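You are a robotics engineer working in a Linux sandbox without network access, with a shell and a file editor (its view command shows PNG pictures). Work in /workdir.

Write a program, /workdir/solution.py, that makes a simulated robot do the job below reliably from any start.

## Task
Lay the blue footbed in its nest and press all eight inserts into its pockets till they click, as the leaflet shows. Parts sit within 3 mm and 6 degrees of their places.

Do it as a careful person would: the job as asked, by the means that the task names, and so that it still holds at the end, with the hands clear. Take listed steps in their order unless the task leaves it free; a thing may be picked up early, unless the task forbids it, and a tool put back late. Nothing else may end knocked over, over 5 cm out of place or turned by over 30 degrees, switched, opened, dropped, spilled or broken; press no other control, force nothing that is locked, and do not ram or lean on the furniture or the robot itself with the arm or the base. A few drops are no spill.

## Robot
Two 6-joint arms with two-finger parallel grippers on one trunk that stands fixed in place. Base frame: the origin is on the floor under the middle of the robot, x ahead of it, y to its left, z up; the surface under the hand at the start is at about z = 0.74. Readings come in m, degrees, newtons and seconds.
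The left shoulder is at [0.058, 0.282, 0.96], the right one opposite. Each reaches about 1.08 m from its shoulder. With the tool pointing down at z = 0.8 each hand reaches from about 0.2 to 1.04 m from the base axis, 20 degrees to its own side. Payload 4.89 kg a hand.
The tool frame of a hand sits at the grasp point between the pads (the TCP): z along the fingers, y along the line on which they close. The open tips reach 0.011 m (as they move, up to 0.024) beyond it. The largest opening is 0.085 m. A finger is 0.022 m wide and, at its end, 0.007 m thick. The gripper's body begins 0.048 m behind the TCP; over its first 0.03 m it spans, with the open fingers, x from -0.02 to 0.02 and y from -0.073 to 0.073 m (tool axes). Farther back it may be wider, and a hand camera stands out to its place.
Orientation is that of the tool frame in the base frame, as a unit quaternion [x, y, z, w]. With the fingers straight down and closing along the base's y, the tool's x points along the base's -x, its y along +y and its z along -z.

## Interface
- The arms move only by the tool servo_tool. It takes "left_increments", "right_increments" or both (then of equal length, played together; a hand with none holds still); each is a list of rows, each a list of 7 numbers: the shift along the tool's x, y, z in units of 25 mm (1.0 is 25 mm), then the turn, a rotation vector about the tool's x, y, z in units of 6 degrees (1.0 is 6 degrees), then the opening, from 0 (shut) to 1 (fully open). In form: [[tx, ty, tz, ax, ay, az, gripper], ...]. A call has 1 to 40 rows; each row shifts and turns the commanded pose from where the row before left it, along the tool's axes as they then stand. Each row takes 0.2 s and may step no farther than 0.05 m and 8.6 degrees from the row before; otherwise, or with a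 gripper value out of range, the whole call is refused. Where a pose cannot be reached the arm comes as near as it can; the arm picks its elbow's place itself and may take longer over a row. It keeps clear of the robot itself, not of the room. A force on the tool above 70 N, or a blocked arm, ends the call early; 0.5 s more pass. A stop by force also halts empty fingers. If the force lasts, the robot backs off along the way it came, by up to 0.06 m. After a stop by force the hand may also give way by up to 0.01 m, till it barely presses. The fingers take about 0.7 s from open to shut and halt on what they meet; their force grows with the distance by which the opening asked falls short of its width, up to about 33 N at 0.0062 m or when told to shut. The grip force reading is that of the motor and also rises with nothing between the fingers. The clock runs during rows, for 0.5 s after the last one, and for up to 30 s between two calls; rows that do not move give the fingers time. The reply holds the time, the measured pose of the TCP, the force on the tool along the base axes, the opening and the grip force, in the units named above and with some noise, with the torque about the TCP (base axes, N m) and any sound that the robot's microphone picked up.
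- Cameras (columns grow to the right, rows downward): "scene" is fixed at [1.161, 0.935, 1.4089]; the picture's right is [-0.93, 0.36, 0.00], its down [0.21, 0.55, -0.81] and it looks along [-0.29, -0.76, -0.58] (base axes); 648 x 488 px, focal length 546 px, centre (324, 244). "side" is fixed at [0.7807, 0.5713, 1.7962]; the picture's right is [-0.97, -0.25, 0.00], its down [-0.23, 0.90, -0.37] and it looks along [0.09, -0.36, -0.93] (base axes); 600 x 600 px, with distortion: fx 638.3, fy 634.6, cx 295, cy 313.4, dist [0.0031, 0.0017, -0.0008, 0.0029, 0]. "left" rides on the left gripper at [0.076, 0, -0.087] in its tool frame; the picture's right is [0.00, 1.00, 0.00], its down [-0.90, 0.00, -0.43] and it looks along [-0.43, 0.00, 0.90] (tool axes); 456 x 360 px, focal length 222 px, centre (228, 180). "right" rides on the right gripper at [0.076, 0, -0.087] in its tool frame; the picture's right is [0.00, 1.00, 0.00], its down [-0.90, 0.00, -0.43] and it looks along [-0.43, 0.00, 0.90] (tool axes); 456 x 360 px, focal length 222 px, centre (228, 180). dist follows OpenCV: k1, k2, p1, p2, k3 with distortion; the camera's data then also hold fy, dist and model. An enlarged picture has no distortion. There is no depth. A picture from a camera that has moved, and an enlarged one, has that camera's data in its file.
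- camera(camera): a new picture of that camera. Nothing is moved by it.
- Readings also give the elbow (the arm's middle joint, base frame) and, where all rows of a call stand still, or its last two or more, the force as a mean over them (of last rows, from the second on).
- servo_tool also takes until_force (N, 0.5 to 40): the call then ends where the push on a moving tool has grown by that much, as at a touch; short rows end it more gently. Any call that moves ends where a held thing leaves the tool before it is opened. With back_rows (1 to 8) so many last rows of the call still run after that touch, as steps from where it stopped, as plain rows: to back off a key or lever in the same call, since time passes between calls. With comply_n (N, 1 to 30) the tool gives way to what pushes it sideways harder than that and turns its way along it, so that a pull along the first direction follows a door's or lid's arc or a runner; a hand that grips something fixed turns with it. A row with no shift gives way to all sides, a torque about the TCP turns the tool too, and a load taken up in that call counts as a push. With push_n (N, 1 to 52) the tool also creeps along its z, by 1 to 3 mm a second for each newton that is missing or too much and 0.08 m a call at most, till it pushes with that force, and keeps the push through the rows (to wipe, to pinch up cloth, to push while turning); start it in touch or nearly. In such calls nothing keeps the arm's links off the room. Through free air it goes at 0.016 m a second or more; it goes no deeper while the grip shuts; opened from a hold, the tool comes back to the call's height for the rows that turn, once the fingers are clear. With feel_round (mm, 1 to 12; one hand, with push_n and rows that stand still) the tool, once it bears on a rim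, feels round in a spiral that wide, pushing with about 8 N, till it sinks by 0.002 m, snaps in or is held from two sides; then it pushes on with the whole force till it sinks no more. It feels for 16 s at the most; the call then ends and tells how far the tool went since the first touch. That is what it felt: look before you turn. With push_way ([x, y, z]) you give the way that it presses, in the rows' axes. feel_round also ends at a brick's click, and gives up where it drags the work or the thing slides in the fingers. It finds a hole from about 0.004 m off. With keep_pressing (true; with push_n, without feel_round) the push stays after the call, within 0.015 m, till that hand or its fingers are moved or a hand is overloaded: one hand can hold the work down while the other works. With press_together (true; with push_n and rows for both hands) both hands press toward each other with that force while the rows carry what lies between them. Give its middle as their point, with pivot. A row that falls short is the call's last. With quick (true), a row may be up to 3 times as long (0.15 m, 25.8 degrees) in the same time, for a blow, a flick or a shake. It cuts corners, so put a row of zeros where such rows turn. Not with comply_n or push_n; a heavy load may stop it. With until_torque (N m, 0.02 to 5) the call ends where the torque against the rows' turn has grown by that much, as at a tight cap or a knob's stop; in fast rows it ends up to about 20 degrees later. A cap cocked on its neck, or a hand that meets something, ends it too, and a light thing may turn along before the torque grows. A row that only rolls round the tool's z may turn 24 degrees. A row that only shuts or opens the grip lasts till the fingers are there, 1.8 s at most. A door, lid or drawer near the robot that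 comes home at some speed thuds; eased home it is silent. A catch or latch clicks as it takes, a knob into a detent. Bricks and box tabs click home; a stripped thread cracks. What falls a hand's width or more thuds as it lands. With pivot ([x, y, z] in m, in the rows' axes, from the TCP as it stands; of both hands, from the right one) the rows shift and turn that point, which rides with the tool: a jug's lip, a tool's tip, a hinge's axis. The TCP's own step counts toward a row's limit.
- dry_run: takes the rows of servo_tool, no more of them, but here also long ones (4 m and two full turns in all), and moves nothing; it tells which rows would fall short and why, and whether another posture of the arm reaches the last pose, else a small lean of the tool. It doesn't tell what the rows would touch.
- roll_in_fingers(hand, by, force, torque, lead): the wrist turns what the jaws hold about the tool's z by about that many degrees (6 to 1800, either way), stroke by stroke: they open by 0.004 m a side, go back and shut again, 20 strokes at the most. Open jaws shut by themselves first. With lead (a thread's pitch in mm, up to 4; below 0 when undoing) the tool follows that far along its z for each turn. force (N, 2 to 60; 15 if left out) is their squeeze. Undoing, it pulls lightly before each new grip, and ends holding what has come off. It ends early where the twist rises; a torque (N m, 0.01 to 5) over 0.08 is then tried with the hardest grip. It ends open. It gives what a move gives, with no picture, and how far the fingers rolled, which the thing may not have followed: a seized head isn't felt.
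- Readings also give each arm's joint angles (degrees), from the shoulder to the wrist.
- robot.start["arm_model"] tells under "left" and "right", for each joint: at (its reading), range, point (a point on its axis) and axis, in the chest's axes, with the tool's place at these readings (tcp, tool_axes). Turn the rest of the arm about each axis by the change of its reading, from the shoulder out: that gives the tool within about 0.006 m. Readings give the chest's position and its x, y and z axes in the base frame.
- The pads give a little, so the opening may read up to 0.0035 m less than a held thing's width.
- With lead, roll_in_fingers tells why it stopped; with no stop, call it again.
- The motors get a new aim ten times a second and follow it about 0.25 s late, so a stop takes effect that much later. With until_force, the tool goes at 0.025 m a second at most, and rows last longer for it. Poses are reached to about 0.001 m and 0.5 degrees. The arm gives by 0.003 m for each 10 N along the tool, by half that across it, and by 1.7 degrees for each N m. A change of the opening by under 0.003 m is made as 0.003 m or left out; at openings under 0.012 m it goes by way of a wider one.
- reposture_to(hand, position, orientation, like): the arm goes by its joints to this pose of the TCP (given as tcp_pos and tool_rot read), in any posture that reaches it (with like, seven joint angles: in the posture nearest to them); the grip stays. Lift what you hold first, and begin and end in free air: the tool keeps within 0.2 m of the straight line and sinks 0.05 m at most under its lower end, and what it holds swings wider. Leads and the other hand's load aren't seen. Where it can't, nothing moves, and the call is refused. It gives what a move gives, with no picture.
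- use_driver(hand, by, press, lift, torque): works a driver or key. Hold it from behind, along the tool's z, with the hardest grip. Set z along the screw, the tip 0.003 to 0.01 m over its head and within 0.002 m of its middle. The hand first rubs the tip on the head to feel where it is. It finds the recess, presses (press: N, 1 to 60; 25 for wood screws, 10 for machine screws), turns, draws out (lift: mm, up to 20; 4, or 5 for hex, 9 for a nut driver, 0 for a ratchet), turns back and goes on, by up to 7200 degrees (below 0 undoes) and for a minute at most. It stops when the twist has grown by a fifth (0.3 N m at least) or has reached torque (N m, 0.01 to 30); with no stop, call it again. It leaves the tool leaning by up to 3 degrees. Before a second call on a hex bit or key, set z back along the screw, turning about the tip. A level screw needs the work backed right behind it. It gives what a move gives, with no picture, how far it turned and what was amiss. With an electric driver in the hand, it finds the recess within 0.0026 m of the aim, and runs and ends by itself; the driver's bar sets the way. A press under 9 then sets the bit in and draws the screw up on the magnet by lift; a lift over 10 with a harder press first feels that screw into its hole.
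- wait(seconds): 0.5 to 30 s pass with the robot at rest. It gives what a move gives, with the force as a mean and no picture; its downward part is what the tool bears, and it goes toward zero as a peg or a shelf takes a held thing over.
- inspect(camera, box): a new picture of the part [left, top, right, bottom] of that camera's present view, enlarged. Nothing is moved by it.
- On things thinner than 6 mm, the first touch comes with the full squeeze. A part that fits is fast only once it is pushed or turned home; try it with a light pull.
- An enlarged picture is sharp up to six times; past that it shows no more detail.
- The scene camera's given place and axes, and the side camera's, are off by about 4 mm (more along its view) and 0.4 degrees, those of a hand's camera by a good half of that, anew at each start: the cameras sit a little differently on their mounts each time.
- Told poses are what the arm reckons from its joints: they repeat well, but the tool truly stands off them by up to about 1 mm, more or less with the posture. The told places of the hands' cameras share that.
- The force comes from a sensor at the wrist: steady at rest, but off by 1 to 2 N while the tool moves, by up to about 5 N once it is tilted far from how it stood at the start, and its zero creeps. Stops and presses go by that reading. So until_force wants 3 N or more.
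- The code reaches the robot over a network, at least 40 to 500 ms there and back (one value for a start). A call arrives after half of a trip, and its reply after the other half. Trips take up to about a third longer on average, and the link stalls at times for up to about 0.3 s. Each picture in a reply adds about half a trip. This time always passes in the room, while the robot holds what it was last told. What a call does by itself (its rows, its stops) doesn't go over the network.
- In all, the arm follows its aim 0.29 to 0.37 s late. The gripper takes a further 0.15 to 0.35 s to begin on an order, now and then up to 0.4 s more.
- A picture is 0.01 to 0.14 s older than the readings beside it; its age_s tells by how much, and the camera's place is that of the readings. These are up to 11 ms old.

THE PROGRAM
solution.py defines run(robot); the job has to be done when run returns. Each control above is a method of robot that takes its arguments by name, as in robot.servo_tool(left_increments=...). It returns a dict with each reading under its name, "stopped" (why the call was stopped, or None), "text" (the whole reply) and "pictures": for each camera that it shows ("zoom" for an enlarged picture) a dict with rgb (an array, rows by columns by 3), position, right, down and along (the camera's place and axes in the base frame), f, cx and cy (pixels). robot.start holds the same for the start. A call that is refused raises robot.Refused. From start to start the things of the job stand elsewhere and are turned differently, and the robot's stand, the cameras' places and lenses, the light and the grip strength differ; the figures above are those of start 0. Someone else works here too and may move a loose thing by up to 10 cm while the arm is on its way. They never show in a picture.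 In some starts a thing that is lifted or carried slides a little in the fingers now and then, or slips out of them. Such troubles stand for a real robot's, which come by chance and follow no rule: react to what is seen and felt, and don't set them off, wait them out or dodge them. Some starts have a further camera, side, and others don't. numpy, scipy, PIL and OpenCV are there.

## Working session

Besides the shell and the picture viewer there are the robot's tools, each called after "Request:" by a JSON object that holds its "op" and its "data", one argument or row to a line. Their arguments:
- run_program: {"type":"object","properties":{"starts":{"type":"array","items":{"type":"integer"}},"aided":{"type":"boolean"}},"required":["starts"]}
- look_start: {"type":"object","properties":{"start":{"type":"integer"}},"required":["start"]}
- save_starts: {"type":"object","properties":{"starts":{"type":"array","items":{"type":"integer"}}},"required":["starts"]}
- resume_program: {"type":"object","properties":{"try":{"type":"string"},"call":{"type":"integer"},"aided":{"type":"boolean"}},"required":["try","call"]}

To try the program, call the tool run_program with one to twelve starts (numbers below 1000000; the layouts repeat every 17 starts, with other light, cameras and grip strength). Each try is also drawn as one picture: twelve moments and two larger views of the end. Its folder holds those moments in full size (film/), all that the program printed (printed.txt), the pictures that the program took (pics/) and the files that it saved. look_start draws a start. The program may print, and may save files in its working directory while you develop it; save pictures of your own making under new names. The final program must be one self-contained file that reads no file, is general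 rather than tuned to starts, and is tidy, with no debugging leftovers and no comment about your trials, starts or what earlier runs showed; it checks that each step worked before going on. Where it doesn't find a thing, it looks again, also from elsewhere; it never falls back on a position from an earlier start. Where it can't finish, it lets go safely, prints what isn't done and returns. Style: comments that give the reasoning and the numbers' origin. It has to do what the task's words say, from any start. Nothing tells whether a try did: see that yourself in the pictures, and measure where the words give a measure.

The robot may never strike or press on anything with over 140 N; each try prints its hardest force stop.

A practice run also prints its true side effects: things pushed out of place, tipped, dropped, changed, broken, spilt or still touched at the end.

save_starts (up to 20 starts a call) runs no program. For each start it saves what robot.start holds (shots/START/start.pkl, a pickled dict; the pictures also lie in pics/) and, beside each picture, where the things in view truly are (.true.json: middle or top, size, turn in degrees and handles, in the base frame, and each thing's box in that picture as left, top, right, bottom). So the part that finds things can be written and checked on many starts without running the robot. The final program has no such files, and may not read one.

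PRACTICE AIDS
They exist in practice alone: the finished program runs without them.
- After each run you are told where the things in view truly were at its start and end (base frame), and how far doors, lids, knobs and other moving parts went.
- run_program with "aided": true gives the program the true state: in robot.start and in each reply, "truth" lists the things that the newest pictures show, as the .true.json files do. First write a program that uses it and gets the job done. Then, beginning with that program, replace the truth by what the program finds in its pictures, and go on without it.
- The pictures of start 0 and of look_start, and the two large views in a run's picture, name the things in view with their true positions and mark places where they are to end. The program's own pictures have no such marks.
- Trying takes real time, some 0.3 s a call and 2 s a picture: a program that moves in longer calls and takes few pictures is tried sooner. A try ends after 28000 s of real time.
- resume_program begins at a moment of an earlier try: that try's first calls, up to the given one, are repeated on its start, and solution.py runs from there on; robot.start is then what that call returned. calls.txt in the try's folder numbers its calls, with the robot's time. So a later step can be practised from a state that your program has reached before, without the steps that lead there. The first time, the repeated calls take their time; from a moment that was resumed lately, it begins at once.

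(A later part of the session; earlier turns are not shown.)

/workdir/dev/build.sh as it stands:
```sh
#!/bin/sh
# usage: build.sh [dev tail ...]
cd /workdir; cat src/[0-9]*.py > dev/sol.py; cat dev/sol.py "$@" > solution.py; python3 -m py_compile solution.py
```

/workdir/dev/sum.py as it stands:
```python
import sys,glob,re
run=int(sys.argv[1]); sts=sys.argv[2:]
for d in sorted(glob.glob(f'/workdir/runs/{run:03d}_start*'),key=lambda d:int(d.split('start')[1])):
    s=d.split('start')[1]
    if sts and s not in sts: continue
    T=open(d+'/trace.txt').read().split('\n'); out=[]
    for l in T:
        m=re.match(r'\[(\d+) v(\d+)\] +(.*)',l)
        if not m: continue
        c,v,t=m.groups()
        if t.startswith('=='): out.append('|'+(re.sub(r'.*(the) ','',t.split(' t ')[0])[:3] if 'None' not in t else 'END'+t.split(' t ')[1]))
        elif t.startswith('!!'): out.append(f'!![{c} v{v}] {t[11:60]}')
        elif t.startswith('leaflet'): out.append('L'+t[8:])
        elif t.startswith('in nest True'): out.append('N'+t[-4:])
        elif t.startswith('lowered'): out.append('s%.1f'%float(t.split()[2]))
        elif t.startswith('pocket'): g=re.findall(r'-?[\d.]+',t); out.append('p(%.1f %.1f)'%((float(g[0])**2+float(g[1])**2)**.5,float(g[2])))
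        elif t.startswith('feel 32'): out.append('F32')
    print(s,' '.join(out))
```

```bash
cd /workdir; python3 dev/sum.py 19; grep -c "heard: snap" runs/019_start*/trace.txt; grep -n -A45 "didn't click" runs/019_start8/trace.txt | cut -c1-190 | head -90
```

```text
8 |nes L0.77 L0.80 |foo s1.1 |foo s0.9 |foo N0.89 |hee s-0.2 p(0.3 1.3) |hee s0.2 p(0.3 1.1) |fir s-1.0 |fir s-0.5 p(0.4 0.6) F32 !![140 v41] it didn't click |foo N0.90 |fir s1.6 |fir s-0.3 |fir s-0.1 |fir s-0.1 p(0.2 1.0) |sec s-0.0 p(0.2 1.2) |yel s-0.1 p(0.2 1.4) |gre s-0.9 p(0.2 1.2) |pin s0.5 p(0.2 1.0) |pur s1.7 p(0.1 1.5) |foo N0.85 |END857.1
16 |nes L0.84 L0.85 |foo !![30 v12] the move was cut short (stopped in row 5 (left ha |foo !![45 v17] the fingers closed on nothing |foo s7.2 |foo s0.6 |foo N0.92 |hee s-0.3 p(0.3 1.2) |hee !![114 v38] it is no longer where it was seen |foo N0.93 |hee s5.1 p(0.2 1.0) |fir s-0.4 |fir s0.7 p(0.8 0.6) F32 !![182 v57] it didn't click |foo N0.87 |fir s1.6 |fir s-0.1 |fir s-0.9 |fir s0.6 p(0.1 0.9) |sec s2.2 s0.2 p(0.2 1.2) |yel s2.3 p(0.2 0.9) |gre s2.1 p(0.3 1.1) |pin !![343 v101] the move was cut short (stopped in row 3 (left ha |foo N0.91 |pin s0.1 p(0.3 1.1) |pur s1.4 s0.1 p(0.1 1.3) |foo N0.91 |END836.0
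runs/019_start16/trace.txt:8
runs/019_start8/trace.txt:8
102:[140 v41] !! SETBACK it didn't click
103-[140 v41] == lay the footbed in its nest t 362.4
104-[145 v43]  exact blue (843.0 211.7 760.6 y-65.3 t0.5) 0.84
105-[145 v43]  levelled d(0.03 -0.01 -0.09 | 0.2 -0.5 -0.0) 0.84
106-[145 v43]  in nest True d(-0.46 -0.75 -0.03 | -0.0 0.0 0.1) 0.90
107-[145 v43] == press in the first arch rib t 374.3
108-[150 v46]  exact white (838.8 248.8 763.1 y114.9 t1.3) 0.65
109-[150 v46]  exact white (837.6 248.2 763.7 y114.9 t12.6) 0.56
110-[150 v46]  exact white (838.8 248.8 763.2 y114.8 t1.5) 0.93
111-[150 v46]  levelled d(0.03 0.03 0.31 | 0.4 -1.4 -0.1) 0.92
112-[150 v46]  top [-0. -0. -1.] [-0. -0. -1.]
113-[150 v46]  plan 360 None
114-[150 v46]  plan 60 ('cost 15.3 w 55.8 bite 2.0', 'take', '(838.8 248.9 781.8 y24.7 t0.0)', 'goal', '(740.0 220.0 748.5 y114.7 t0.0)')
115-[154 v47]   feel 4 False d(0.24 0.46 0.39 | -0.1 0.1 -0.1) F[1.0, 0.0, -0.5] op 61.1 gf 0.0
116-[156 v47]   jaws 47.8 F[-2.1, 0.6, 10.3] op 56.0 gf 38.6 d(0.54 0.06 5.39 | 0.0 -0.1 -0.2)
117-[157 v47]  took d(-0.23 0.39 -0.02 | 0.0 -0.0 -0.0) 0.67 F[0.6, 0.0, -0.3] op 56.0 gf 38.8
118-[160 v47]   feel 3.0 True d(0.23 0.08 1.58 | -0.0 0.1 0.1) F[0.6, -0.1, 1.0] op 56.0 gf 38.4
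119-[160 v47]   lowered short 1.58 pre [0.13 0.08 0.08] goal (740.0 220.0 747.5 y114.7 t0.0)
120-[161 v47]   jaws 58.3 F[0.4, 0.0, 0.6] op 58.9 gf 0.0 d(0.23 0.08 0.04 | -0.0 0.1 0.1)
121-[162 v47] == press in the first arch rib t 428.4
122-[167 v50]  exact white (740.9 219.9 747.2 y114.6 t2.3) 0.87
123-[167 v50]  exact white (741.9 220.8 748.3 y114.2 t10.8) 0.62
124-[167 v50]  levelled d(0.03 -0.01 1.23 | -1.0 2.1 0.0) 0.78
125-[167 v50]  top [-0. -0. -1.] [ 0.  0. -1.]
126-[167 v50]  plan 360 ('cost 10.9 w 55.8 bite 4.5', 'take', '(737.3 218.2 765.5 y24.6 t32.0)', 'goal', '(740.0 220.0 754.8 y114.6 t64.0)')
127-[168 v50]   astray d(-0.68 -0.10 1.32 | 0.3 -0.3 -0.2)
128-[171 v51]   feel 4 False d(0.37 0.07 -0.06 | -0.4 0.3 0.3) F[0.0, 1.6, 0.5] op 65.9 gf 0.1
129-[172 v51]   jaws 50.8 F[0.0, 1.5, 0.4] op 54.4 gf 18.2 d(0.27 0.07 0.04 | -0.2 0.2 0.2)
130-[173 v51]  took d(-0.45 0.34 -0.02 | 0.0 -0.0 0.1) 0.96 F[-0.1, 1.7, -0.1] op 54.4 gf 18.2
131-[176 v51]   feel 3.0 False d(-0.13 -0.03 -0.29 | -0.2 -0.0 0.0) F[0.9, -0.9, -0.3] op 54.4 gf 18.3
132-[176 v51]   lowered short -0.28 pre [-0.03  0.17 -0.99] goal (740.0 220.0 753.8 y114.6 t64.0)
133-[177 v51]   jaws 60.8 F[1.1, -0.8, -0.3] op 60.5 gf 0.1 d(-0.03 -0.03 -0.19 | -0.2 -0.0 0.0)
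134-[178 v51] == press in the first arch rib t 482.5
135-[183 v54]  exact white (741.7 220.6 747.9 y114.8 t24.1) 0.64
136-[183 v54]  exact white (741.9 220.2 747.8 y115.0 t1.5) 0.85
137-[183 v54]  levelled d(0.31 -0.07 -0.52 | -1.2 0.8 -0.3) 0.83
138-[183 v54]  top [0. 1. 0.] [-0.91 -0.42 -0.  ]
139-[183 v54]  plan 180 ('cost 11.7 w 55.0 bite 4.5', 'take', '(738.5 218.4 764.4 y24.7 t32.0)', 'goal', '(740.0 220.0 754.7 y114.7 t64.0)')
140-[187 v55]   feel 4 False d(0.08 0.40 -0.22 | 0.1 0.2 0.2) F[0.2, 1.4, 0.6] op 65.3 gf 0.1
141-[188 v55]   jaws 50.0 F[0.4, 1.7, 0.6] op 54.4 gf 20.8 d(-0.02 0.40 -0.22 | 0.1 0.2 0.2)
142-[189 v55]  took d(-1.67 -0.64 -0.01 | 0.0 -0.0 0.0) 0.88 F[0.4, 1.8, 0.0] op 54.4 gf 20.6
143-[192 v55]   feel 3.0 False d(0.02 0.43 -0.09 | 0.2 0.2 0.0) F[0.7, -1.0, -0.4] op 54.4 gf 20.7
144-[192 v55]   lowered short -0.06 pre [ 0.12  0.53 -0.29] goal (740.0 220.0 753.7 y114.7 t64.0)
145-[193 v55]   jaws 60.0 F[0.7, -1.0, -0.6] op 60.5 gf 0.0 d(0.12 0.43 0.01 | 0.2 0.2 0.0)
146-[194 v55] == press in the first arch rib t 533.2
147-[199 v58]  exact white (742.5 221.3 747.8 y114.4 t2.1) 0.87
```

```bash
cd /workdir; dev/build.sh dev/trace.py
```

```text
(no output)
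```

Request:
{"op": "run_program", "data": {
  "starts": [102,103,104,106,107,110,111,118,105,108,109,112]
}}

```text
start 102: the program ran to its end; ended at 697 s after 316 calls; force stops 0; side effects: none; picture: runs/020_start102/film.png
truly, at the start (base frame, m): footbed nest middle [0.911, 0.235, 0.751], turned 100.0 degrees; blue footbed middle [1.124, 0.406, 0.76], turned -48.0 degrees; heel ring middle [0.7, 0.003, 0.752], turned -135.0 degrees; arch rib middle [0.731, 0.082, 0.752], turned 52.0 degrees; arch rib middle [0.658, 0.043, 0.752], turned -138.0 degrees; green ball cushion middle [0.826, -0.107, 0.752], turned -70.0 degrees; yellow ball cushion middle [0.812, 0.013, 0.752], turned -141.0 degrees; purple toe cushion middle [0.751, -0.048, 0.752], turned -130.0 degrees; pink toe cushion middle [0.863, -0.038, 0.752], turned -144.0 degrees; heel plug middle [0.815, 0.09, 0.746], turned 1.0 degrees; yellow cloth middle [0.656, -0.202, 0.756], its own corners [[0.622, -0.174, 0.759], [0.561, -0.271, 0.741], [0.658, -0.136, 0.751], [0.731, -0.177, 0.745]], 23% lying open; cushion board middle [0.766, -0.002, 0.744], turned -135.0 degrees
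truly, at the end (base frame, m): footbed nest middle [0.911, 0.235, 0.751], turned 100.0 degrees; blue footbed middle [0.912, 0.235, 0.756], turned 100.0 degrees; heel ring middle [0.919, 0.137, 0.76], turned -124.0 degrees; arch rib middle [0.907, 0.198, 0.76], turned 101.0 degrees; arch rib middle [0.925, 0.201, 0.76], turned -79.0 degrees; green ball cushion middle [0.881, 0.276, 0.76], turned 101.0 degrees; yellow ball cushion middle [0.927, 0.288, 0.76], turned 100.0 degrees; purple toe cushion middle [0.871, 0.331, 0.76], turned 100.0 degrees; pink toe cushion middle [0.914, 0.339, 0.76], turned 101.0 degrees; heel plug middle [0.919, 0.137, 0.761], turned 11.0 degrees; cushion board middle [0.766, -0.002, 0.744], turned -135.0 degrees
To press in the first arch rib: it is no longer where it was seen.
To press in the green ball cushion: it lies beside its pocket.
To press in the green ball cushion: it didn't click.
The footbed lies in its nest with all eight inserts clicked home.

start 103: the program ran to its end; ended at 569 s after 266 calls; force stops 0; side effects: none; picture: runs/020_start103/film.png
truly, at the start (base frame, m): footbed nest middle [0.778, 0.281, 0.751], turned 140.0 degrees; blue footbed middle [1.079, 0.482, 0.76], turned -68.0 degrees; heel ring middle [0.646, 0.1, 0.752], turned -156.0 degrees; arch rib middle [0.644, 0.214, 0.75], turned 124.0 degrees; arch rib middle [0.588, 0.114, 0.752], turned -138.0 degrees; green ball cushion middle [0.733, -0.039, 0.752], turned -37.0 degrees; yellow ball cushion middle [0.744, 0.109, 0.752], turned 14.0 degrees; purple toe cushion middle [0.68, 0.023, 0.752], turned -130.0 degrees; pink toe cushion middle [0.818, 0.06, 0.752], turned 45.0 degrees; heel plug middle [0.779,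 0.02, 0.754], turned -173.0 degrees; yellow cloth middle [0.585, -0.131, 0.756], its own corners [[0.551, -0.103, 0.759], [0.491, -0.2, 0.741], [0.587, -0.065, 0.751], [0.66, -0.106, 0.745]], 23% lying open; cushion board middle [0.695, 0.069, 0.744], turned -135.0 degrees
truly, at the end (base frame, m): footbed nest middle [0.778, 0.281, 0.751], turned 140.0 degrees; blue footbed middle [0.78, 0.281, 0.756], turned 140.0 degrees; heel ring middle [0.847, 0.209, 0.76], turned -152.0 degrees; arch rib middle [0.799, 0.248, 0.76], turned 139.0 degrees; arch rib middle [0.811, 0.263, 0.76], turned -40.0 degrees; green ball cushion middle [0.73, 0.292, 0.76], turned 140.0 degrees; yellow ball cushion middle [0.758, 0.331, 0.76], turned 140.0 degrees; purple toe cushion middle [0.687, 0.328, 0.76], turned 140.0 degrees; pink toe cushion middle [0.715, 0.362, 0.76], turned 139.0 degrees; heel plug middle [0.847, 0.209, 0.761], turned -151.0 degrees; cushion board middle [0.695, 0.069, 0.744], turned -135.0 degrees; yellow cloth middle [0.585, -0.131, 0.756], its own corners [[0.551, -0.103, 0.759], [0.491, -0.2, 0.741], [0.587, -0.065, 0.751], [0.66, -0.106, 0.745]], 23% lying open
To press in the second arch rib: its place in the fingers can't be made out.
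To lay the footbed in its nest: the move was cut short (stopped in row 17 (left hand): the held thing left the tool; the commanded pose is now the measured one).
The footbed lies in its nest with all eight inserts clicked home.

start 104: the program ran to its end; ended at 540 s after 266 calls; force stops 0; side effects: none; picture: runs/020_start104/film.png
truly, at the start (base frame, m): footbed nest middle [0.892, 0.221, 0.751], turned 166.0 degrees; blue footbed middle [1.107, 0.361, 0.76], turned -53.0 degrees; heel ring middle [0.864, -0.01, 0.744], turned -38.0 degrees; arch rib middle [0.664, 0.123, 0.744], turned -159.0 degrees; arch rib middle [0.612, 0.036, 0.75], turned -77.0 degrees; green ball cushion middle [0.819, -0.144, 0.75], turned -84.0 degrees; yellow ball cushion middle [0.8, -0.05, 0.752], turned -35.0 degrees; purple toe cushion middle [0.716, -0.083, 0.752], turned -130.0 degrees; pink toe cushion middle [0.731, 0.048, 0.752], turned -167.0 degrees; heel plug middle [0.893, -0.053, 0.746], turned -86.0 degrees; yellow cloth middle [0.621, -0.237, 0.756], its own corners [[0.586, -0.209, 0.759], [0.526, -0.306, 0.741], [0.622, -0.171, 0.751], [0.695, -0.212, 0.745]], 23% lying open; cushion board middle [0.73, -0.037, 0.744], turned -135.0 degrees
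truly, at the end (base frame, m): footbed nest middle [0.892, 0.221, 0.751], turned 166.0 degrees; blue footbed middle [0.893, 0.221, 0.756], turned 166.0 degrees; heel ring middle [0.985, 0.187, 0.76], turned -83.0 degrees; arch rib middle [0.929, 0.219, 0.76], turned 167.0 degrees; arch rib middle [0.925, 0.201, 0.76], turned -14.0 degrees; green ball cushion middle [0.843, 0.209, 0.76], turned 166.0 degrees; yellow ball cushion middle [0.851, 0.256, 0.76], turned 166.0 degrees; purple toe cushion middle [0.788, 0.223, 0.76], turned 167.0 degrees; pink toe cushion middle [0.799, 0.265, 0.76], turned 167.0 degrees; heel plug middle [0.985, 0.187, 0.761], turned -66.0 degrees; cushion board middle [0.73, -0.037, 0.744], turned -135.0 degrees; yellow cloth middle [0.621, -0.237, 0.756], its own corners [[0.586, -0.209, 0.759], [0.526, -0.306, 0.741], [0.622, -0.171, 0.751], [0.695, -0.212, 0.745]], 23% lying open
The footbed lies in its nest with all eight inserts clicked home.

start 106: the program ran to its end; ended at 499 s after 264 calls; force stops 0; side effects: none; picture: runs/020_start106/film.png
truly, at the start (base frame, m): footbed nest middle [0.861, 0.284, 0.751], turned -135.0 degrees; blue footbed middle [1.116, 0.471, 0.76], turned -57.0 degrees; heel ring middle [0.656, 0.099, 0.752], turned 49.0 degrees; arch rib middle [0.683, 0.266, 0.744], turned -58.0 degrees; arch rib middle [0.571, 0.128, 0.751], turned 8.0 degrees; green ball cushion middle [0.722, -0.022, 0.752], turned -128.0 degrees; yellow ball cushion middle [0.741, 0.083, 0.752], turned -141.0 degrees; purple toe cushion middle [0.68, 0.023, 0.752], turned -130.0 degrees; pink toe cushion middle [0.792, 0.033, 0.752], turned -144.0 degrees; heel plug middle [0.73, 0.166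, 0.749], turned 149.0 degrees; yellow cloth middle [0.585, -0.131, 0.756], its own corners [[0.551, -0.103, 0.759], [0.491, -0.2, 0.741], [0.587, -0.065, 0.751], [0.66, -0.106, 0.745]], 23% lying open; cushion board middle [0.695, 0.069, 0.744], turned -135.0 degrees
truly, at the end (base frame, m): footbed nest middle [0.861, 0.284, 0.751], turned -135.0 degrees; blue footbed middle [0.862, 0.285, 0.756], turned -135.0 degrees; heel ring middle [0.939, 0.346, 0.76], turned 61.0 degrees; arch rib middle [0.896, 0.302, 0.76], turned -136.0 degrees; arch rib middle [0.883, 0.315, 0.76], turned 45.0 degrees; green ball cushion middle [0.846, 0.237, 0.76], turned -135.0 degrees; yellow ball cushion middle [0.81, 0.267, 0.76], turned -136.0 degrees; purple toe cushion middle [0.806, 0.197, 0.76], turned -136.0 degrees; pink toe cushion middle [0.775, 0.228, 0.76], turned -135.0 degrees; heel plug middle [0.939, 0.346, 0.761], turned 150.0 degrees; cushion board middle [0.695, 0.069, 0.744], turned -135.0 degrees; yellow cloth middle [0.585, -0.131, 0.756], its own corners [[0.551, -0.103, 0.759], [0.491, -0.2, 0.741], [0.587, -0.065, 0.751], [0.66, -0.106, 0.745]], 23% lying open
The footbed lies in its nest with all eight inserts clicked home.

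start 107: the program ran to its end; ended at 560 s after 259 calls; force stops 0; side effects: none; picture: runs/020_start107/film.png
truly, at the start (base frame, m): footbed nest middle [0.865, 0.193, 0.751], turned -32.0 degrees; blue footbed middle [1.088, 0.335, 0.76], turned -69.0 degrees; heel ring middle [0.665, -0.033, 0.752], turned -135.0 degrees; arch rib middle [0.681, 0.099, 0.751], turned 134.0 degrees; arch rib middle [0.623, 0.008, 0.752], turned -138.0 degrees; green ball cushion middle [0.793, -0.169, 0.75], turned 175.0 degrees; yellow ball cushion middle [0.769, -0.04, 0.752], turned -120.0 degrees; purple toe cushion middle [0.716, -0.083, 0.752], turned -130.0 degrees; pink toe cushion middle [0.822, -0.087, 0.752], turned 88.0 degrees; heel plug middle [0.725, 0.028, 0.754], turned -135.0 degrees; yellow cloth middle [0.621, -0.237, 0.756], its own corners [[0.586, -0.209, 0.759], [0.526, -0.306, 0.741], [0.622, -0.171, 0.751], [0.695, -0.212, 0.745]], 23% lying open; cushion board middle [0.73, -0.037, 0.744], turned -135.0 degrees
truly, at the end (base frame, m): footbed nest middle [0.865, 0.193, 0.751], turned -32.0 degrees; blue footbed middle [0.866, 0.193, 0.756], turned -33.0 degrees; heel ring middle [0.789, 0.255, 0.76], turned -108.0 degrees; arch rib middle [0.832, 0.207, 0.76], turned 148.0 degrees; arch rib middle [0.842, 0.223, 0.76], turned -33.0 degrees; green ball cushion middle [0.916, 0.188, 0.76], turned -33.0 degrees; yellow ball cushion middle [0.894, 0.146, 0.76], turned -33.0 degrees; purple toe cushion middle [0.964, 0.158, 0.76], turned -33.0 degrees; pink toe cushion middle [0.94, 0.121, 0.76], turned -32.0 degrees; heel plug middle [0.789, 0.255, 0.761], turned -120.0 degrees; cushion board middle [0.731,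 -0.038, 0.744], turned -135.0 degrees; yellow cloth middle [0.621, -0.237, 0.756], its own corners [[0.586, -0.209, 0.759], [0.526, -0.306, 0.741], [0.622, -0.171, 0.751], [0.695, -0.212, 0.745]], 23% lying open
The footbed lies in its nest with all eight inserts clicked home.

start 110: the program ran to its end; ended at 626 s after 318 calls; force stops 0; side effects: none; picture: runs/020_start110/film.png
truly, at the start (base frame, m): footbed nest middle [0.843, 0.211, 0.751], turned -65.0 degrees; blue footbed middle [1.119, 0.366, 0.76], turned -63.0 degrees; heel ring middle [0.669, -0.03, 0.752], turned -136.0 degrees; arch rib middle [0.628, 0.16, 0.744], turned 120.0 degrees; arch rib middle [0.766, 0.082, 0.746], turned 112.0 degrees; green ball cushion middle [0.769, -0.134, 0.752], turned -128.0 degrees; yellow ball cushion middle [0.781, -0.022, 0.752], turned -142.0 degrees; purple toe cushion middle [0.719, -0.082, 0.752], turned -131.0 degrees; pink toe cushion middle [0.864, -0.05, 0.752], turned 80.0 degrees; heel plug middle [0.661, 0.023, 0.754], turned 128.0 degrees; yellow cloth middle [0.621, -0.237, 0.756], its own corners [[0.586, -0.209, 0.759], [0.526, -0.306, 0.741], [0.622, -0.171, 0.751], [0.695, -0.212, 0.745]], 23% lying open; cushion board middle [0.735, -0.036, 0.744], turned -136.0 degrees
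truly, at the end (base frame, m): footbed nest middle [0.843, 0.211, 0.751], turned -65.0 degrees; blue footbed middle [0.844, 0.211, 0.756], turned -65.0 degrees; heel ring middle [0.813, 0.304, 0.76], turned -112.0 degrees; arch rib middle [0.822, 0.241, 0.76], turned 115.0 degrees; arch rib middle [0.84, 0.248, 0.76], turned 114.0 degrees; green ball cushion middle [0.884, 0.179, 0.76], turned -65.0 degrees; yellow ball cushion middle [0.842, 0.156, 0.76], turned -66.0 degrees; purple toe cushion middle [0.907, 0.128, 0.76], turned -65.0 degrees; pink toe cushion middle [0.867, 0.11, 0.76], turned -67.0 degrees; heel plug middle [0.813, 0.304, 0.761], turned 150.0 degrees; cushion board middle [0.735, -0.036, 0.744], turned -136.0 degrees; yellow cloth middle [0.621, -0.237, 0.756], its own corners [[0.586, -0.209, 0.759], [0.526, -0.306, 0.741], [0.622, -0.171, 0.751], [0.695, -0.212, 0.745]], 23% lying open
To press in the second arch rib: the move was cut short (stopped in row 5 (left hand): the held thing left the tool; the commanded pose is now the measured one).
To press in the green ball cushion: the move was cut short (stopped in row 13 (left hand): the held thing left the tool; the commanded pose is now the measured one).
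The footbed lies in its nest with all eight inserts clicked home.

start 111: the program ran to its end; ended at 622 s after 309 calls; force stops 0; side effects: none; picture: runs/020_start111/film.png
truly, at the start (base frame, m): footbed nest middle [0.858, 0.178, 0.751], turned -76.0 degrees; blue footbed middle [1.073, 0.357, 0.76], turned -23.0 degrees; heel ring middle [0.677, -0.029, 0.752], turned 131.0 degrees; arch rib middle [0.665, 0.079, 0.752], turned 120.0 degrees; arch rib middle [0.624, 0.014, 0.752], turned -141.0 degrees; green ball cushion middle [0.76, -0.135, 0.752], turned -130.0 degrees; yellow ball cushion middle [0.775, -0.024, 0.752], turned -144.0 degrees; purple toe cushion middle [0.711, -0.082, 0.752], turned -133.0 degrees; pink toe cushion middle [0.82, -0.065, 0.752], turned 53.0 degrees; heel plug middle [0.712, 0.019, 0.754], turned -141.0 degrees; yellow cloth middle [0.621, -0.237, 0.756], its own corners [[0.586, -0.209, 0.759], [0.526, -0.306, 0.741], [0.622, -0.171, 0.751], [0.695, -0.212, 0.745]], 23% lying open; cushion board middle [0.729, -0.037, 0.744], turned -138.0 degrees
truly, at the end (base frame, m): footbed nest middle [0.858, 0.178, 0.751], turned -76.0 degrees; blue footbed middle [0.859, 0.178, 0.756], turned -77.0 degrees; heel ring middle [0.846, 0.276, 0.76], turned 149.0 degrees; arch rib middle [0.844, 0.212, 0.76], turned 104.0 degrees; arch rib middle [0.862, 0.216, 0.76], turned -77.0 degrees; green ball cushion middle [0.892, 0.14, 0.76], turned -77.0 degrees; yellow ball cushion middle [0.847, 0.125, 0.76], turned -76.0 degrees; purple toe cushion middle [0.905, 0.085, 0.76], turned -76.0 degrees; pink toe cushion middle [0.862, 0.075, 0.76], turned -76.0 degrees; heel plug middle [0.846,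 0.276, 0.761], turned -109.0 degrees; cushion board middle [0.729, -0.037, 0.744], turned -138.0 degrees; yellow cloth middle [0.621, -0.237, 0.756], its own corners [[0.586, -0.209, 0.759], [0.526, -0.306, 0.741], [0.622, -0.171, 0.751], [0.695, -0.212, 0.745]], 23% lying open
To press in the second arch rib: its place in the fingers can't be made out.
To press in the yellow ball cushion: it is no longer where it was seen.
To press in the green ball cushion: the move was cut short (stopped in row 9 (left hand): the held thing left the tool; the commanded pose is now the measured one).
The footbed lies in its nest with all eight inserts clicked home.

start 118: the program ran to its end; ended at 602 s after 259 calls; force stops 0; side effects: none; picture: runs/020_start118/film.png
truly, at the start (base frame, m): footbed nest middle [0.897, 0.234, 0.751], turned -47.0 degrees; blue footbed middle [1.103, 0.36, 0.76], turned -32.0 degrees; heel ring middle [0.888, -0.038, 0.744], turned 61.0 degrees; arch rib middle [0.737, 0.096, 0.746], turned -40.0 degrees; arch rib middle [0.618, 0.033, 0.751], turned 156.0 degrees; green ball cushion middle [0.767, -0.134, 0.752], turned -127.0 degrees; yellow ball cushion middle [0.764, -0.037, 0.752], turned -114.0 degrees; purple toe cushion middle [0.716, -0.083, 0.752], turned -130.0 degrees; pink toe cushion middle [0.827, -0.074, 0.752], turned -144.0 degrees; heel plug middle [0.741, 0.011, 0.754], turned 76.0 degrees; yellow cloth middle [0.621, -0.237, 0.756], its own corners [[0.586, -0.209, 0.759], [0.526, -0.306, 0.741], [0.622, -0.171, 0.751], [0.695, -0.212, 0.745]], 23% lying open; cushion board middle [0.73, -0.037, 0.744], turned -135.0 degrees
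truly, at the end (base frame, m): footbed nest middle [0.897, 0.234, 0.751], turned -47.0 degrees; blue footbed middle [0.898, 0.234, 0.756], turned -47.0 degrees; heel ring middle [0.84, 0.313, 0.76], turned 87.0 degrees; arch rib middle [0.883, 0.268, 0.76], turned -48.0 degrees; arch rib middle [0.869, 0.256, 0.76], turned 133.0 degrees; green ball cushion middle [0.946, 0.216, 0.76], turned -47.0 degrees; yellow ball cushion middle [0.914, 0.181, 0.76], turned -48.0 degrees; purple toe cushion middle [0.984, 0.175, 0.76], turned -47.0 degrees; pink toe cushion middle [0.952, 0.145, 0.76], turned -48.0 degrees; heel plug middle [0.84, 0.313, 0.761], turned 104.0 degrees; cushion board middle [0.73, -0.037, 0.744], turned -135.0 degrees; yellow cloth middle [0.621, -0.237, 0.756], its own corners [[0.586, -0.209, 0.759], [0.526, -0.306, 0.741], [0.622, -0.171, 0.751], [0.695, -0.212, 0.745]], 23% lying open
The footbed lies in its nest with all eight inserts clicked home.

start 105: the program ran to its end; ended at 584 s after 258 calls; force stops 0; side effects: none; picture: runs/020_start105/film.png
truly, at the start (base frame, m): footbed nest middle [0.906, 0.204, 0.751], turned 117.0 degrees; blue footbed middle [1.122, 0.411, 0.76], turned -17.0 degrees; heel ring middle [0.733, 0.035, 0.752], turned -115.0 degrees; arch rib middle [0.713, 0.135, 0.75], turned -108.0 degrees; arch rib middle [0.658, 0.043, 0.752], turned -138.0 degrees; green ball cushion middle [0.802, -0.099, 0.752], turned -127.0 degrees; yellow ball cushion middle [0.849, 0.043, 0.751], turned 59.0 degrees; purple toe cushion middle [0.751, -0.048, 0.752], turned -130.0 degrees; pink toe cushion middle [0.863, -0.038, 0.752], turned -144.0 degrees; heel plug middle [0.795, 0.076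, 0.754], turned 126.0 degrees; yellow cloth middle [0.656, -0.202, 0.756], its own corners [[0.622, -0.174, 0.759], [0.561, -0.271, 0.741], [0.658, -0.136, 0.751], [0.731, -0.177, 0.745]], 23% lying open; cushion board middle [0.766, -0.002, 0.744], turned -135.0 degrees
truly, at the end (base frame, m): footbed nest middle [0.906, 0.204, 0.751], turned 117.0 degrees; blue footbed middle [0.907, 0.204, 0.756], turned 117.0 degrees; heel ring middle [0.942, 0.112, 0.76], turned -104.0 degrees; arch rib middle [0.913, 0.166, 0.76], turned -63.0 degrees; arch rib middle [0.93, 0.175, 0.76], turned -63.0 degrees; green ball cushion middle [0.866, 0.233, 0.76], turned 116.0 degrees; yellow ball cushion middle [0.906, 0.258, 0.76], turned 118.0 degrees; purple toe cushion middle [0.84, 0.284, 0.76], turned 117.0 degrees; pink toe cushion middle [0.879, 0.304, 0.76], turned 117.0 degrees; heel plug middle [0.942, 0.112, 0.761], turned 126.0 degrees; cushion board middle [0.766, -0.002, 0.744], turned -135.0 degrees
To lay the footbed in its nest: the move was cut short (stopped in row 9 (left hand): the held thing left the tool; the commanded pose is now the measured one).
The footbed lies in its nest with all eight inserts clicked home.

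start 108: the program ran to its end; ended at 551 s after 244 calls; force stops 0; side effects: none; picture: runs/020_start108/film.png
truly, at the start (base frame, m): footbed nest middle [0.879, 0.219, 0.751], turned -79.0 degrees; blue footbed middle [1.091, 0.361, 0.76], turned -52.0 degrees; heel ring middle [0.665, -0.033, 0.752], turned -135.0 degrees; arch rib middle [0.616, 0.121, 0.744], turned 16.0 degrees; arch rib middle [0.623, 0.008, 0.752], turned -138.0 degrees; green ball cushion middle [0.785, -0.164, 0.752], turned 138.0 degrees; yellow ball cushion middle [0.862, -0.06, 0.752], turned -57.0 degrees; purple toe cushion middle [0.716, -0.083, 0.752], turned -130.0 degrees; pink toe cushion middle [0.802, -0.086, 0.752], turned 47.0 degrees; heel plug middle [0.765, 0.072, 0.746], turned 28.0 degrees; yellow cloth middle [0.621, -0.237, 0.756], its own corners [[0.586, -0.209, 0.759], [0.526, -0.306, 0.741], [0.622, -0.171, 0.751], [0.695, -0.212, 0.745]], 23% lying open; cushion board middle [0.73, -0.037, 0.744], turned -135.0 degrees
truly, at the end (base frame, m): footbed nest middle [0.879, 0.219, 0.751], turned -79.0 degrees; blue footbed middle [0.879, 0.22, 0.756], turned -79.0 degrees; heel ring middle [0.872, 0.318, 0.76], turned -110.0 degrees; arch rib middle [0.884, 0.257, 0.76], turned 100.0 degrees; arch rib middle [0.866, 0.254, 0.76], turned -80.0 degrees; green ball cushion middle [0.91, 0.18, 0.76], turned -79.0 degrees; yellow ball cushion middle [0.865, 0.167, 0.76], turned -79.0 degrees; purple toe cushion middle [0.921, 0.124, 0.76], turned -80.0 degrees; pink toe cushion middle [0.878, 0.116, 0.76], turned -79.0 degrees; heel plug middle [0.872, 0.318, 0.761], turned 40.0 degrees; cushion board middle [0.73, -0.038,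 0.744], turned -135.0 degrees; yellow cloth middle [0.621, -0.237, 0.756], its own corners [[0.586, -0.209, 0.759], [0.526, -0.306, 0.741], [0.622, -0.171, 0.751], [0.695, -0.212, 0.745]], 23% lying open
truly, parts that move: base unit drawer slides from 0 (shut) to 445 (open) mm: 0 at the start, 0 to 0 on the way, 0 at the end
The footbed lies in its nest with all eight inserts clicked home.

start 109: the program ran to its end; ended at 790 s after 349 calls; force stops 0; side effects: none; picture: runs/020_start109/film.png
truly, at the start (base frame, m): footbed nest middle [0.842, 0.279, 0.751], turned -35.0 degrees; blue footbed middle [1.068, 0.487, 0.76], turned -16.0 degrees; heel ring middle [0.629, 0.074, 0.752], turned -135.0 degrees; arch rib middle [0.698, 0.236, 0.744], turned -29.0 degrees; arch rib middle [0.588, 0.114, 0.752], turned -138.0 degrees; green ball cushion middle [0.731, -0.028, 0.752], turned -127.0 degrees; yellow ball cushion middle [0.741, 0.083, 0.752], turned -141.0 degrees; purple toe cushion middle [0.68, 0.023, 0.752], turned -130.0 degrees; pink toe cushion middle [0.694, 0.156, 0.752], turned -169.0 degrees; heel plug middle [0.783, 0.132, 0.746], turned 61.0 degrees; yellow cloth middle [0.585, -0.131, 0.756], its own corners [[0.551, -0.103, 0.759], [0.491, -0.2, 0.741], [0.587, -0.065, 0.751], [0.66, -0.106, 0.745]], 23% lying open; cushion board middle [0.695, 0.069, 0.744], turned -135.0 degrees
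truly, at the end (base frame, m): footbed nest middle [0.842, 0.279, 0.751], turned -35.0 degrees; blue footbed middle [0.842, 0.279, 0.756], turned -35.0 degrees; heel ring middle [0.768, 0.344, 0.76], turned -110.0 degrees; arch rib middle [0.809, 0.294, 0.76], turned -35.0 degrees; arch rib middle [0.82, 0.31, 0.76], turned -35.0 degrees; green ball cushion middle [0.893, 0.272, 0.76], turned -35.0 degrees; yellow ball cushion middle [0.869, 0.231, 0.76], turned -35.0 degrees; purple toe cushion middle [0.939, 0.24, 0.76], turned -35.0 degrees; pink toe cushion middle [0.914, 0.204, 0.76], turned -35.0 degrees; heel plug middle [0.768, 0.344, 0.761], turned 75.0 degrees; cushion board middle [0.695, 0.069, 0.744], turned -135.0 degrees; yellow cloth middle [0.585, -0.131, 0.756], its own corners [[0.551, -0.103, 0.759], [0.491, -0.2, 0.741], [0.587, -0.065, 0.751], [0.66, -0.106, 0.745]], 23% lying open
To lay the footbed in its nest: the move was cut short (stopped in row 4 (left hand): the held thing left the tool; the commanded pose is now the measured one).
To press in the first arch rib: the move was cut short (stopped in row 5 (left hand): the held thing left the tool; the commanded pose is now the measured one).
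To press in the green ball cushion: the move was cut short (stopped in row 4 (left hand): the held thing left the tool; the commanded pose is now the measured one).
To press in the purple toe cushion: the move was cut short (stopped in row 4 (left hand): the held thing left the tool; the commanded pose is now the measured one).
The footbed lies in its nest with all eight inserts clicked home.

start 112: the program ran to its end; ended at 588 s after 272 calls; force stops 0; side effects: none; picture: runs/020_start112/film.png
truly, at the start (base frame, m): footbed nest middle [0.889, 0.209, 0.751], turned -132.0 degrees; blue footbed middle [1.069, 0.416, 0.76], turned -49.0 degrees; heel ring middle [0.629, 0.003, 0.752], turned -135.0 degrees; arch rib middle [0.76, 0.27, 0.744], turned -177.0 degrees; arch rib middle [0.635, 0.096, 0.752], turned 135.0 degrees; green ball cushion middle [0.731, -0.099, 0.752], turned -127.0 degrees; yellow ball cushion middle [0.741, 0.013, 0.752], turned -141.0 degrees; purple toe cushion middle [0.68, -0.048, 0.752], turned -130.0 degrees; pink toe cushion middle [0.818, 0.003, 0.751], turned -140.0 degrees; heel plug middle [0.685, 0.045, 0.754], turned 67.0 degrees; yellow cloth middle [0.585, -0.202, 0.756], its own corners [[0.551, -0.174, 0.759], [0.491, -0.271, 0.741], [0.587, -0.136, 0.751], [0.66, -0.177, 0.745]], 23% lying open; cushion board middle [0.695, -0.002, 0.744], turned -135.0 degrees
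truly, at the end (base frame, m): footbed nest middle [0.889, 0.209, 0.751], turned -132.0 degrees; blue footbed middle [0.889, 0.208, 0.756], turned -133.0 degrees; heel ring middle [0.963, 0.273, 0.76], turned -118.0 degrees; arch rib middle [0.922, 0.227, 0.76], turned -132.0 degrees; arch rib middle [0.908, 0.24, 0.76], turned -132.0 degrees; green ball cushion middle [0.876, 0.159, 0.76], turned -133.0 degrees; yellow ball cushion middle [0.838, 0.189, 0.76], turned -132.0 degrees; purple toe cushion middle [0.838, 0.118, 0.76], turned -133.0 degrees; pink toe cushion middle [0.805, 0.147, 0.76], turned -133.0 degrees; heel plug middle [0.963, 0.273, 0.761], turned 87.0 degrees; cushion board middle [0.695, -0.002, 0.744], turned -135.0 degrees; yellow cloth middle [0.585, -0.202, 0.756], its own corners [[0.551, -0.174, 0.759], [0.491, -0.271, 0.741], [0.587, -0.136, 0.751], [0.66, -0.177, 0.745]], 23% lying open
To press in the second arch rib: there is no way to take it.
The footbed lies in its nest with all eight inserts clicked home.
```

```bash
cd /workdir; python3 dev/sum.py 20; grep -c "heard: snap" runs/020_start*/trace.txt; grep -h "heard" runs/020_start*/trace.txt | sed 's/.*text: //' | sort | uniq -c
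```

```text
102 |nes L0.68 L0.64 |foo s1.5 |foo s1.1 |foo N0.81 |hee s0.2 p(0.3 1.4) |hee s0.2 p(0.5 1.1) |fir !![109 v35] it is no longer where it was seen |foo N0.85 |fir s-0.4 p(0.7 1.9) |sec s0.4 p(0.9 3.2) |yel s1.9 p(0.4 1.7) |gre s5.0 s5.1 s4.8 s5.4 p(0.4 8.8) !![212 v65] it lies beside its pocket |foo N0.77 |gre p(1.9 5.7) F32 !![227 v70] it didn't click |foo N0.74 |gre s0.7 p(0.3 1.5) |pin s1.1 p(0.5 1.3) |pur s2.1 s1.5 s2.4 s0.1 p(0.4 1.6) |foo N0.75 |END691.0
103 |nes L0.71 L0.74 |foo s1.2 |foo s1.1 |foo N0.94 |hee s-0.0 p(0.3 1.5) |hee s4.5 p(0.3 1.2) |fir s1.4 p(1.4 3.9) |sec s1.9 !![142 v44] its place in the fingers can't be made out |foo !![143 v44] the move was cut short (stopped in row 17 (left h |foo N0.91 |sec s0.3 p(0.2 1.3) |yel s0.1 p(0.5 2.2) |gre s0.1 p(0.5 1.4) |pin s-0.2 p(0.3 1.6) |pur s0.7 p(0.5 1.8) |foo N0.91 |END563.0
104 |nes L0.81 L0.84 |foo s1.8 |foo s1.3 |foo N0.84 |hee s0.0 p(0.2 1.4) |hee s3.5 p(0.1 1.3) |fir s2.0 p(0.2 1.3) |sec s1.1 s0.9 s1.4 s0.7 p(0.1 1.2) |yel s0.3 p(0.7 2.4) |gre s3.2 s3.1 s3.4 s2.7 p(1.0 1.9) |pin s1.1 p(0.3 1.6) |pur s1.1 p(0.4 1.9) |foo N0.88 |END534.3
105 |nes L0.79 L0.82 |foo s9.0 |foo !![48 v16] the move was cut short (stopped in row 9 (left ha |foo s1.2 |foo N0.91 |hee s0.3 p(0.1 1.2) |hee s0.6 p(0.2 1.1) |fir s0.8 p(0.0 1.1) |sec s0.0 p(0.2 1.0) |yel s2.3 p(0.1 1.6) |gre s-0.3 p(0.3 1.0) |pin s-0.3 p(0.2 1.1) |pur s-0.5 p(0.5 1.3) |foo N0.91 |END578.0
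106 |nes L0.83 L0.82 |foo s1.1 |foo s1.1 |foo N0.82 |hee s0.7 p(0.1 3.8) |hee s0.1 p(0.1 1.2) |fir s0.2 p(0.8 2.4) |sec s1.4 s1.3 s1.4 s1.2 p(0.3 1.6) |yel s0.0 p(1.1 2.8) |gre s2.4 p(0.6 2.1) |pin s-0.1 p(0.8 3.0) |pur s0.9 p(1.3 3.4) |foo N0.82 |END493.9
107 |nes L0.74 L0.82 |foo s1.6 |foo s1.4 |foo N0.89 |hee s-0.4 p(0.3 1.4) |hee s4.9 p(0.5 1.3) |fir s0.5 p(0.1 1.4) |sec s0.7 p(0.1 1.5) |yel s0.1 p(0.7 2.1) |gre s1.1 |gre s-0.4 p(0.3 1.6) |pin s1.6 p(0.1 1.6) |pur s-0.2 p(0.7 3.4) |foo N0.88 |END554.3
108 |nes L0.79 L0.80 |foo s2.2 |foo s1.2 |foo N0.89 |hee s0.1 p(0.2 1.6) |hee s0.3 p(0.2 1.2) |fir s0.1 p(0.4 1.2) |sec s0.1 p(0.3 1.4) |yel s-0.1 p(0.7 2.4) |gre s0.5 p(0.9 1.6) |pin s-0.1 p(0.1 1.5) |pur s0.2 p(1.4 3.0) |foo N0.86 |END544.1
109 |nes L0.73 L0.80 |foo s1.5 |foo !![48 v16] the move was cut short (stopped in row 4 (left ha |foo N0.92 |hee s0.4 p(0.4 1.1) |hee s4.7 p(0.2 1.2) |fir !![129 v45] the move was cut short (stopped in row 5 (left ha |foo N0.94 |fir s2.4 p(0.2 1.2) |sec s1.0 p(0.5 1.1) |yel s1.8 p(0.1 1.2) |gre !![237 v83] the move was cut short (stopped in row 4 (left ha |foo N0.92 |gre s1.7 p(0.3 1.1) |pin s1.0 p(0.2 1.0) |pur !![307 v106] the move was cut short (stopped in row 4 (left ha |foo N0.88 |pur s0.9 p(0.7 1.5) |foo N0.88 |END783.9
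110 |nes L0.88 L0.79 |foo s2.2 |foo s3.2 |foo N0.86 |hee s0.2 p(0.5 2.4) |hee s-0.1 p(0.4 2.1) |fir s0.1 |fir s0.5 p(0.4 1.4) |sec !![158 v49] the move was cut short (stopped in row 5 (left ha |foo N0.90 |sec s0.6 p(1.8 4.0) |yel s0.2 p(0.6 2.5) |gre !![235 v76] the move was cut short (stopped in row 13 (left h |foo N0.84 |gre s4.0 s2.6 p(0.6 1.9) |pin s0.4 p(0.3 1.9) |pur s0.2 p(1.4 3.1) |foo N0.89 |END620.6
111 |nes L0.68 L0.84 |foo s1.8 |foo s0.9 |foo N0.92 |hee s0.7 p(0.1 1.1) |hee s-0.0 p(0.1 1.1) F32 |fir s0.2 p(0.4 0.9) |sec !![139 v43] its place in the fingers can't be made out |foo s0.8 N0.96 |sec s0.7 p(0.2 1.1) |yel !![178 v55] it is no longer where it was seen |foo N0.94 |yel s0.1 p(0.2 1.4) |gre !![219 v68] the move was cut short (stopped in row 9 (left ha |foo N0.92 |gre s1.4 p(0.4 1.2) |pin s0.7 p(0.2 1.2) |pur s1.2 s0.2 p(0.7 1.7) |foo N0.92 |END617.2
112 |nes L0.76 L0.81 |foo s1.8 |foo s1.1 |foo N0.87 |hee s0.3 p(0.4 1.4) |hee s0.3 p(0.2 1.1) |fir s-0.2 p(0.0 1.4) |sec !![132 v41] there is no way to take it |foo N0.86 |sec s0.3 p(0.2 1.2) |yel s2.3 p(0.4 1.6) |gre s-0.5 p(0.5 1.7) |pin s0.4 p(0.3 1.3) |pur s1.6 p(0.7 1.6) |foo N0.88 |END582.5
118 |nes L0.81 L0.77 |foo s1.6 |foo s1.2 |foo N0.76 |hee s-0.0 p(1.1 2.5) |hee s0.2 p(0.5 2.3) |fir s-0.1 |fir s-0.4 p(0.2 1.6) |sec s0.1 p(0.1 1.7) |yel s0.3 p(0.7 2.6) |gre s0.3 p(0.7 2.3) |pin s0.5 p(1.5 4.6) |pur s0.7 p(0.2 1.8) |foo N0.78 |END595.7
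runs/020_start102/trace.txt:8
runs/020_start103/trace.txt:8
runs/020_start104/trace.txt:8
runs/020_start105/trace.txt:8
runs/020_start106/trace.txt:8
runs/020_start107/trace.txt:8
runs/020_start108/trace.txt:8
runs/020_start109/trace.txt:8
runs/020_start110/trace.txt:8
runs/020_start111/trace.txt:8
runs/020_start112/trace.txt:8
runs/020_start118/trace.txt:8
     96 heard: snap
```

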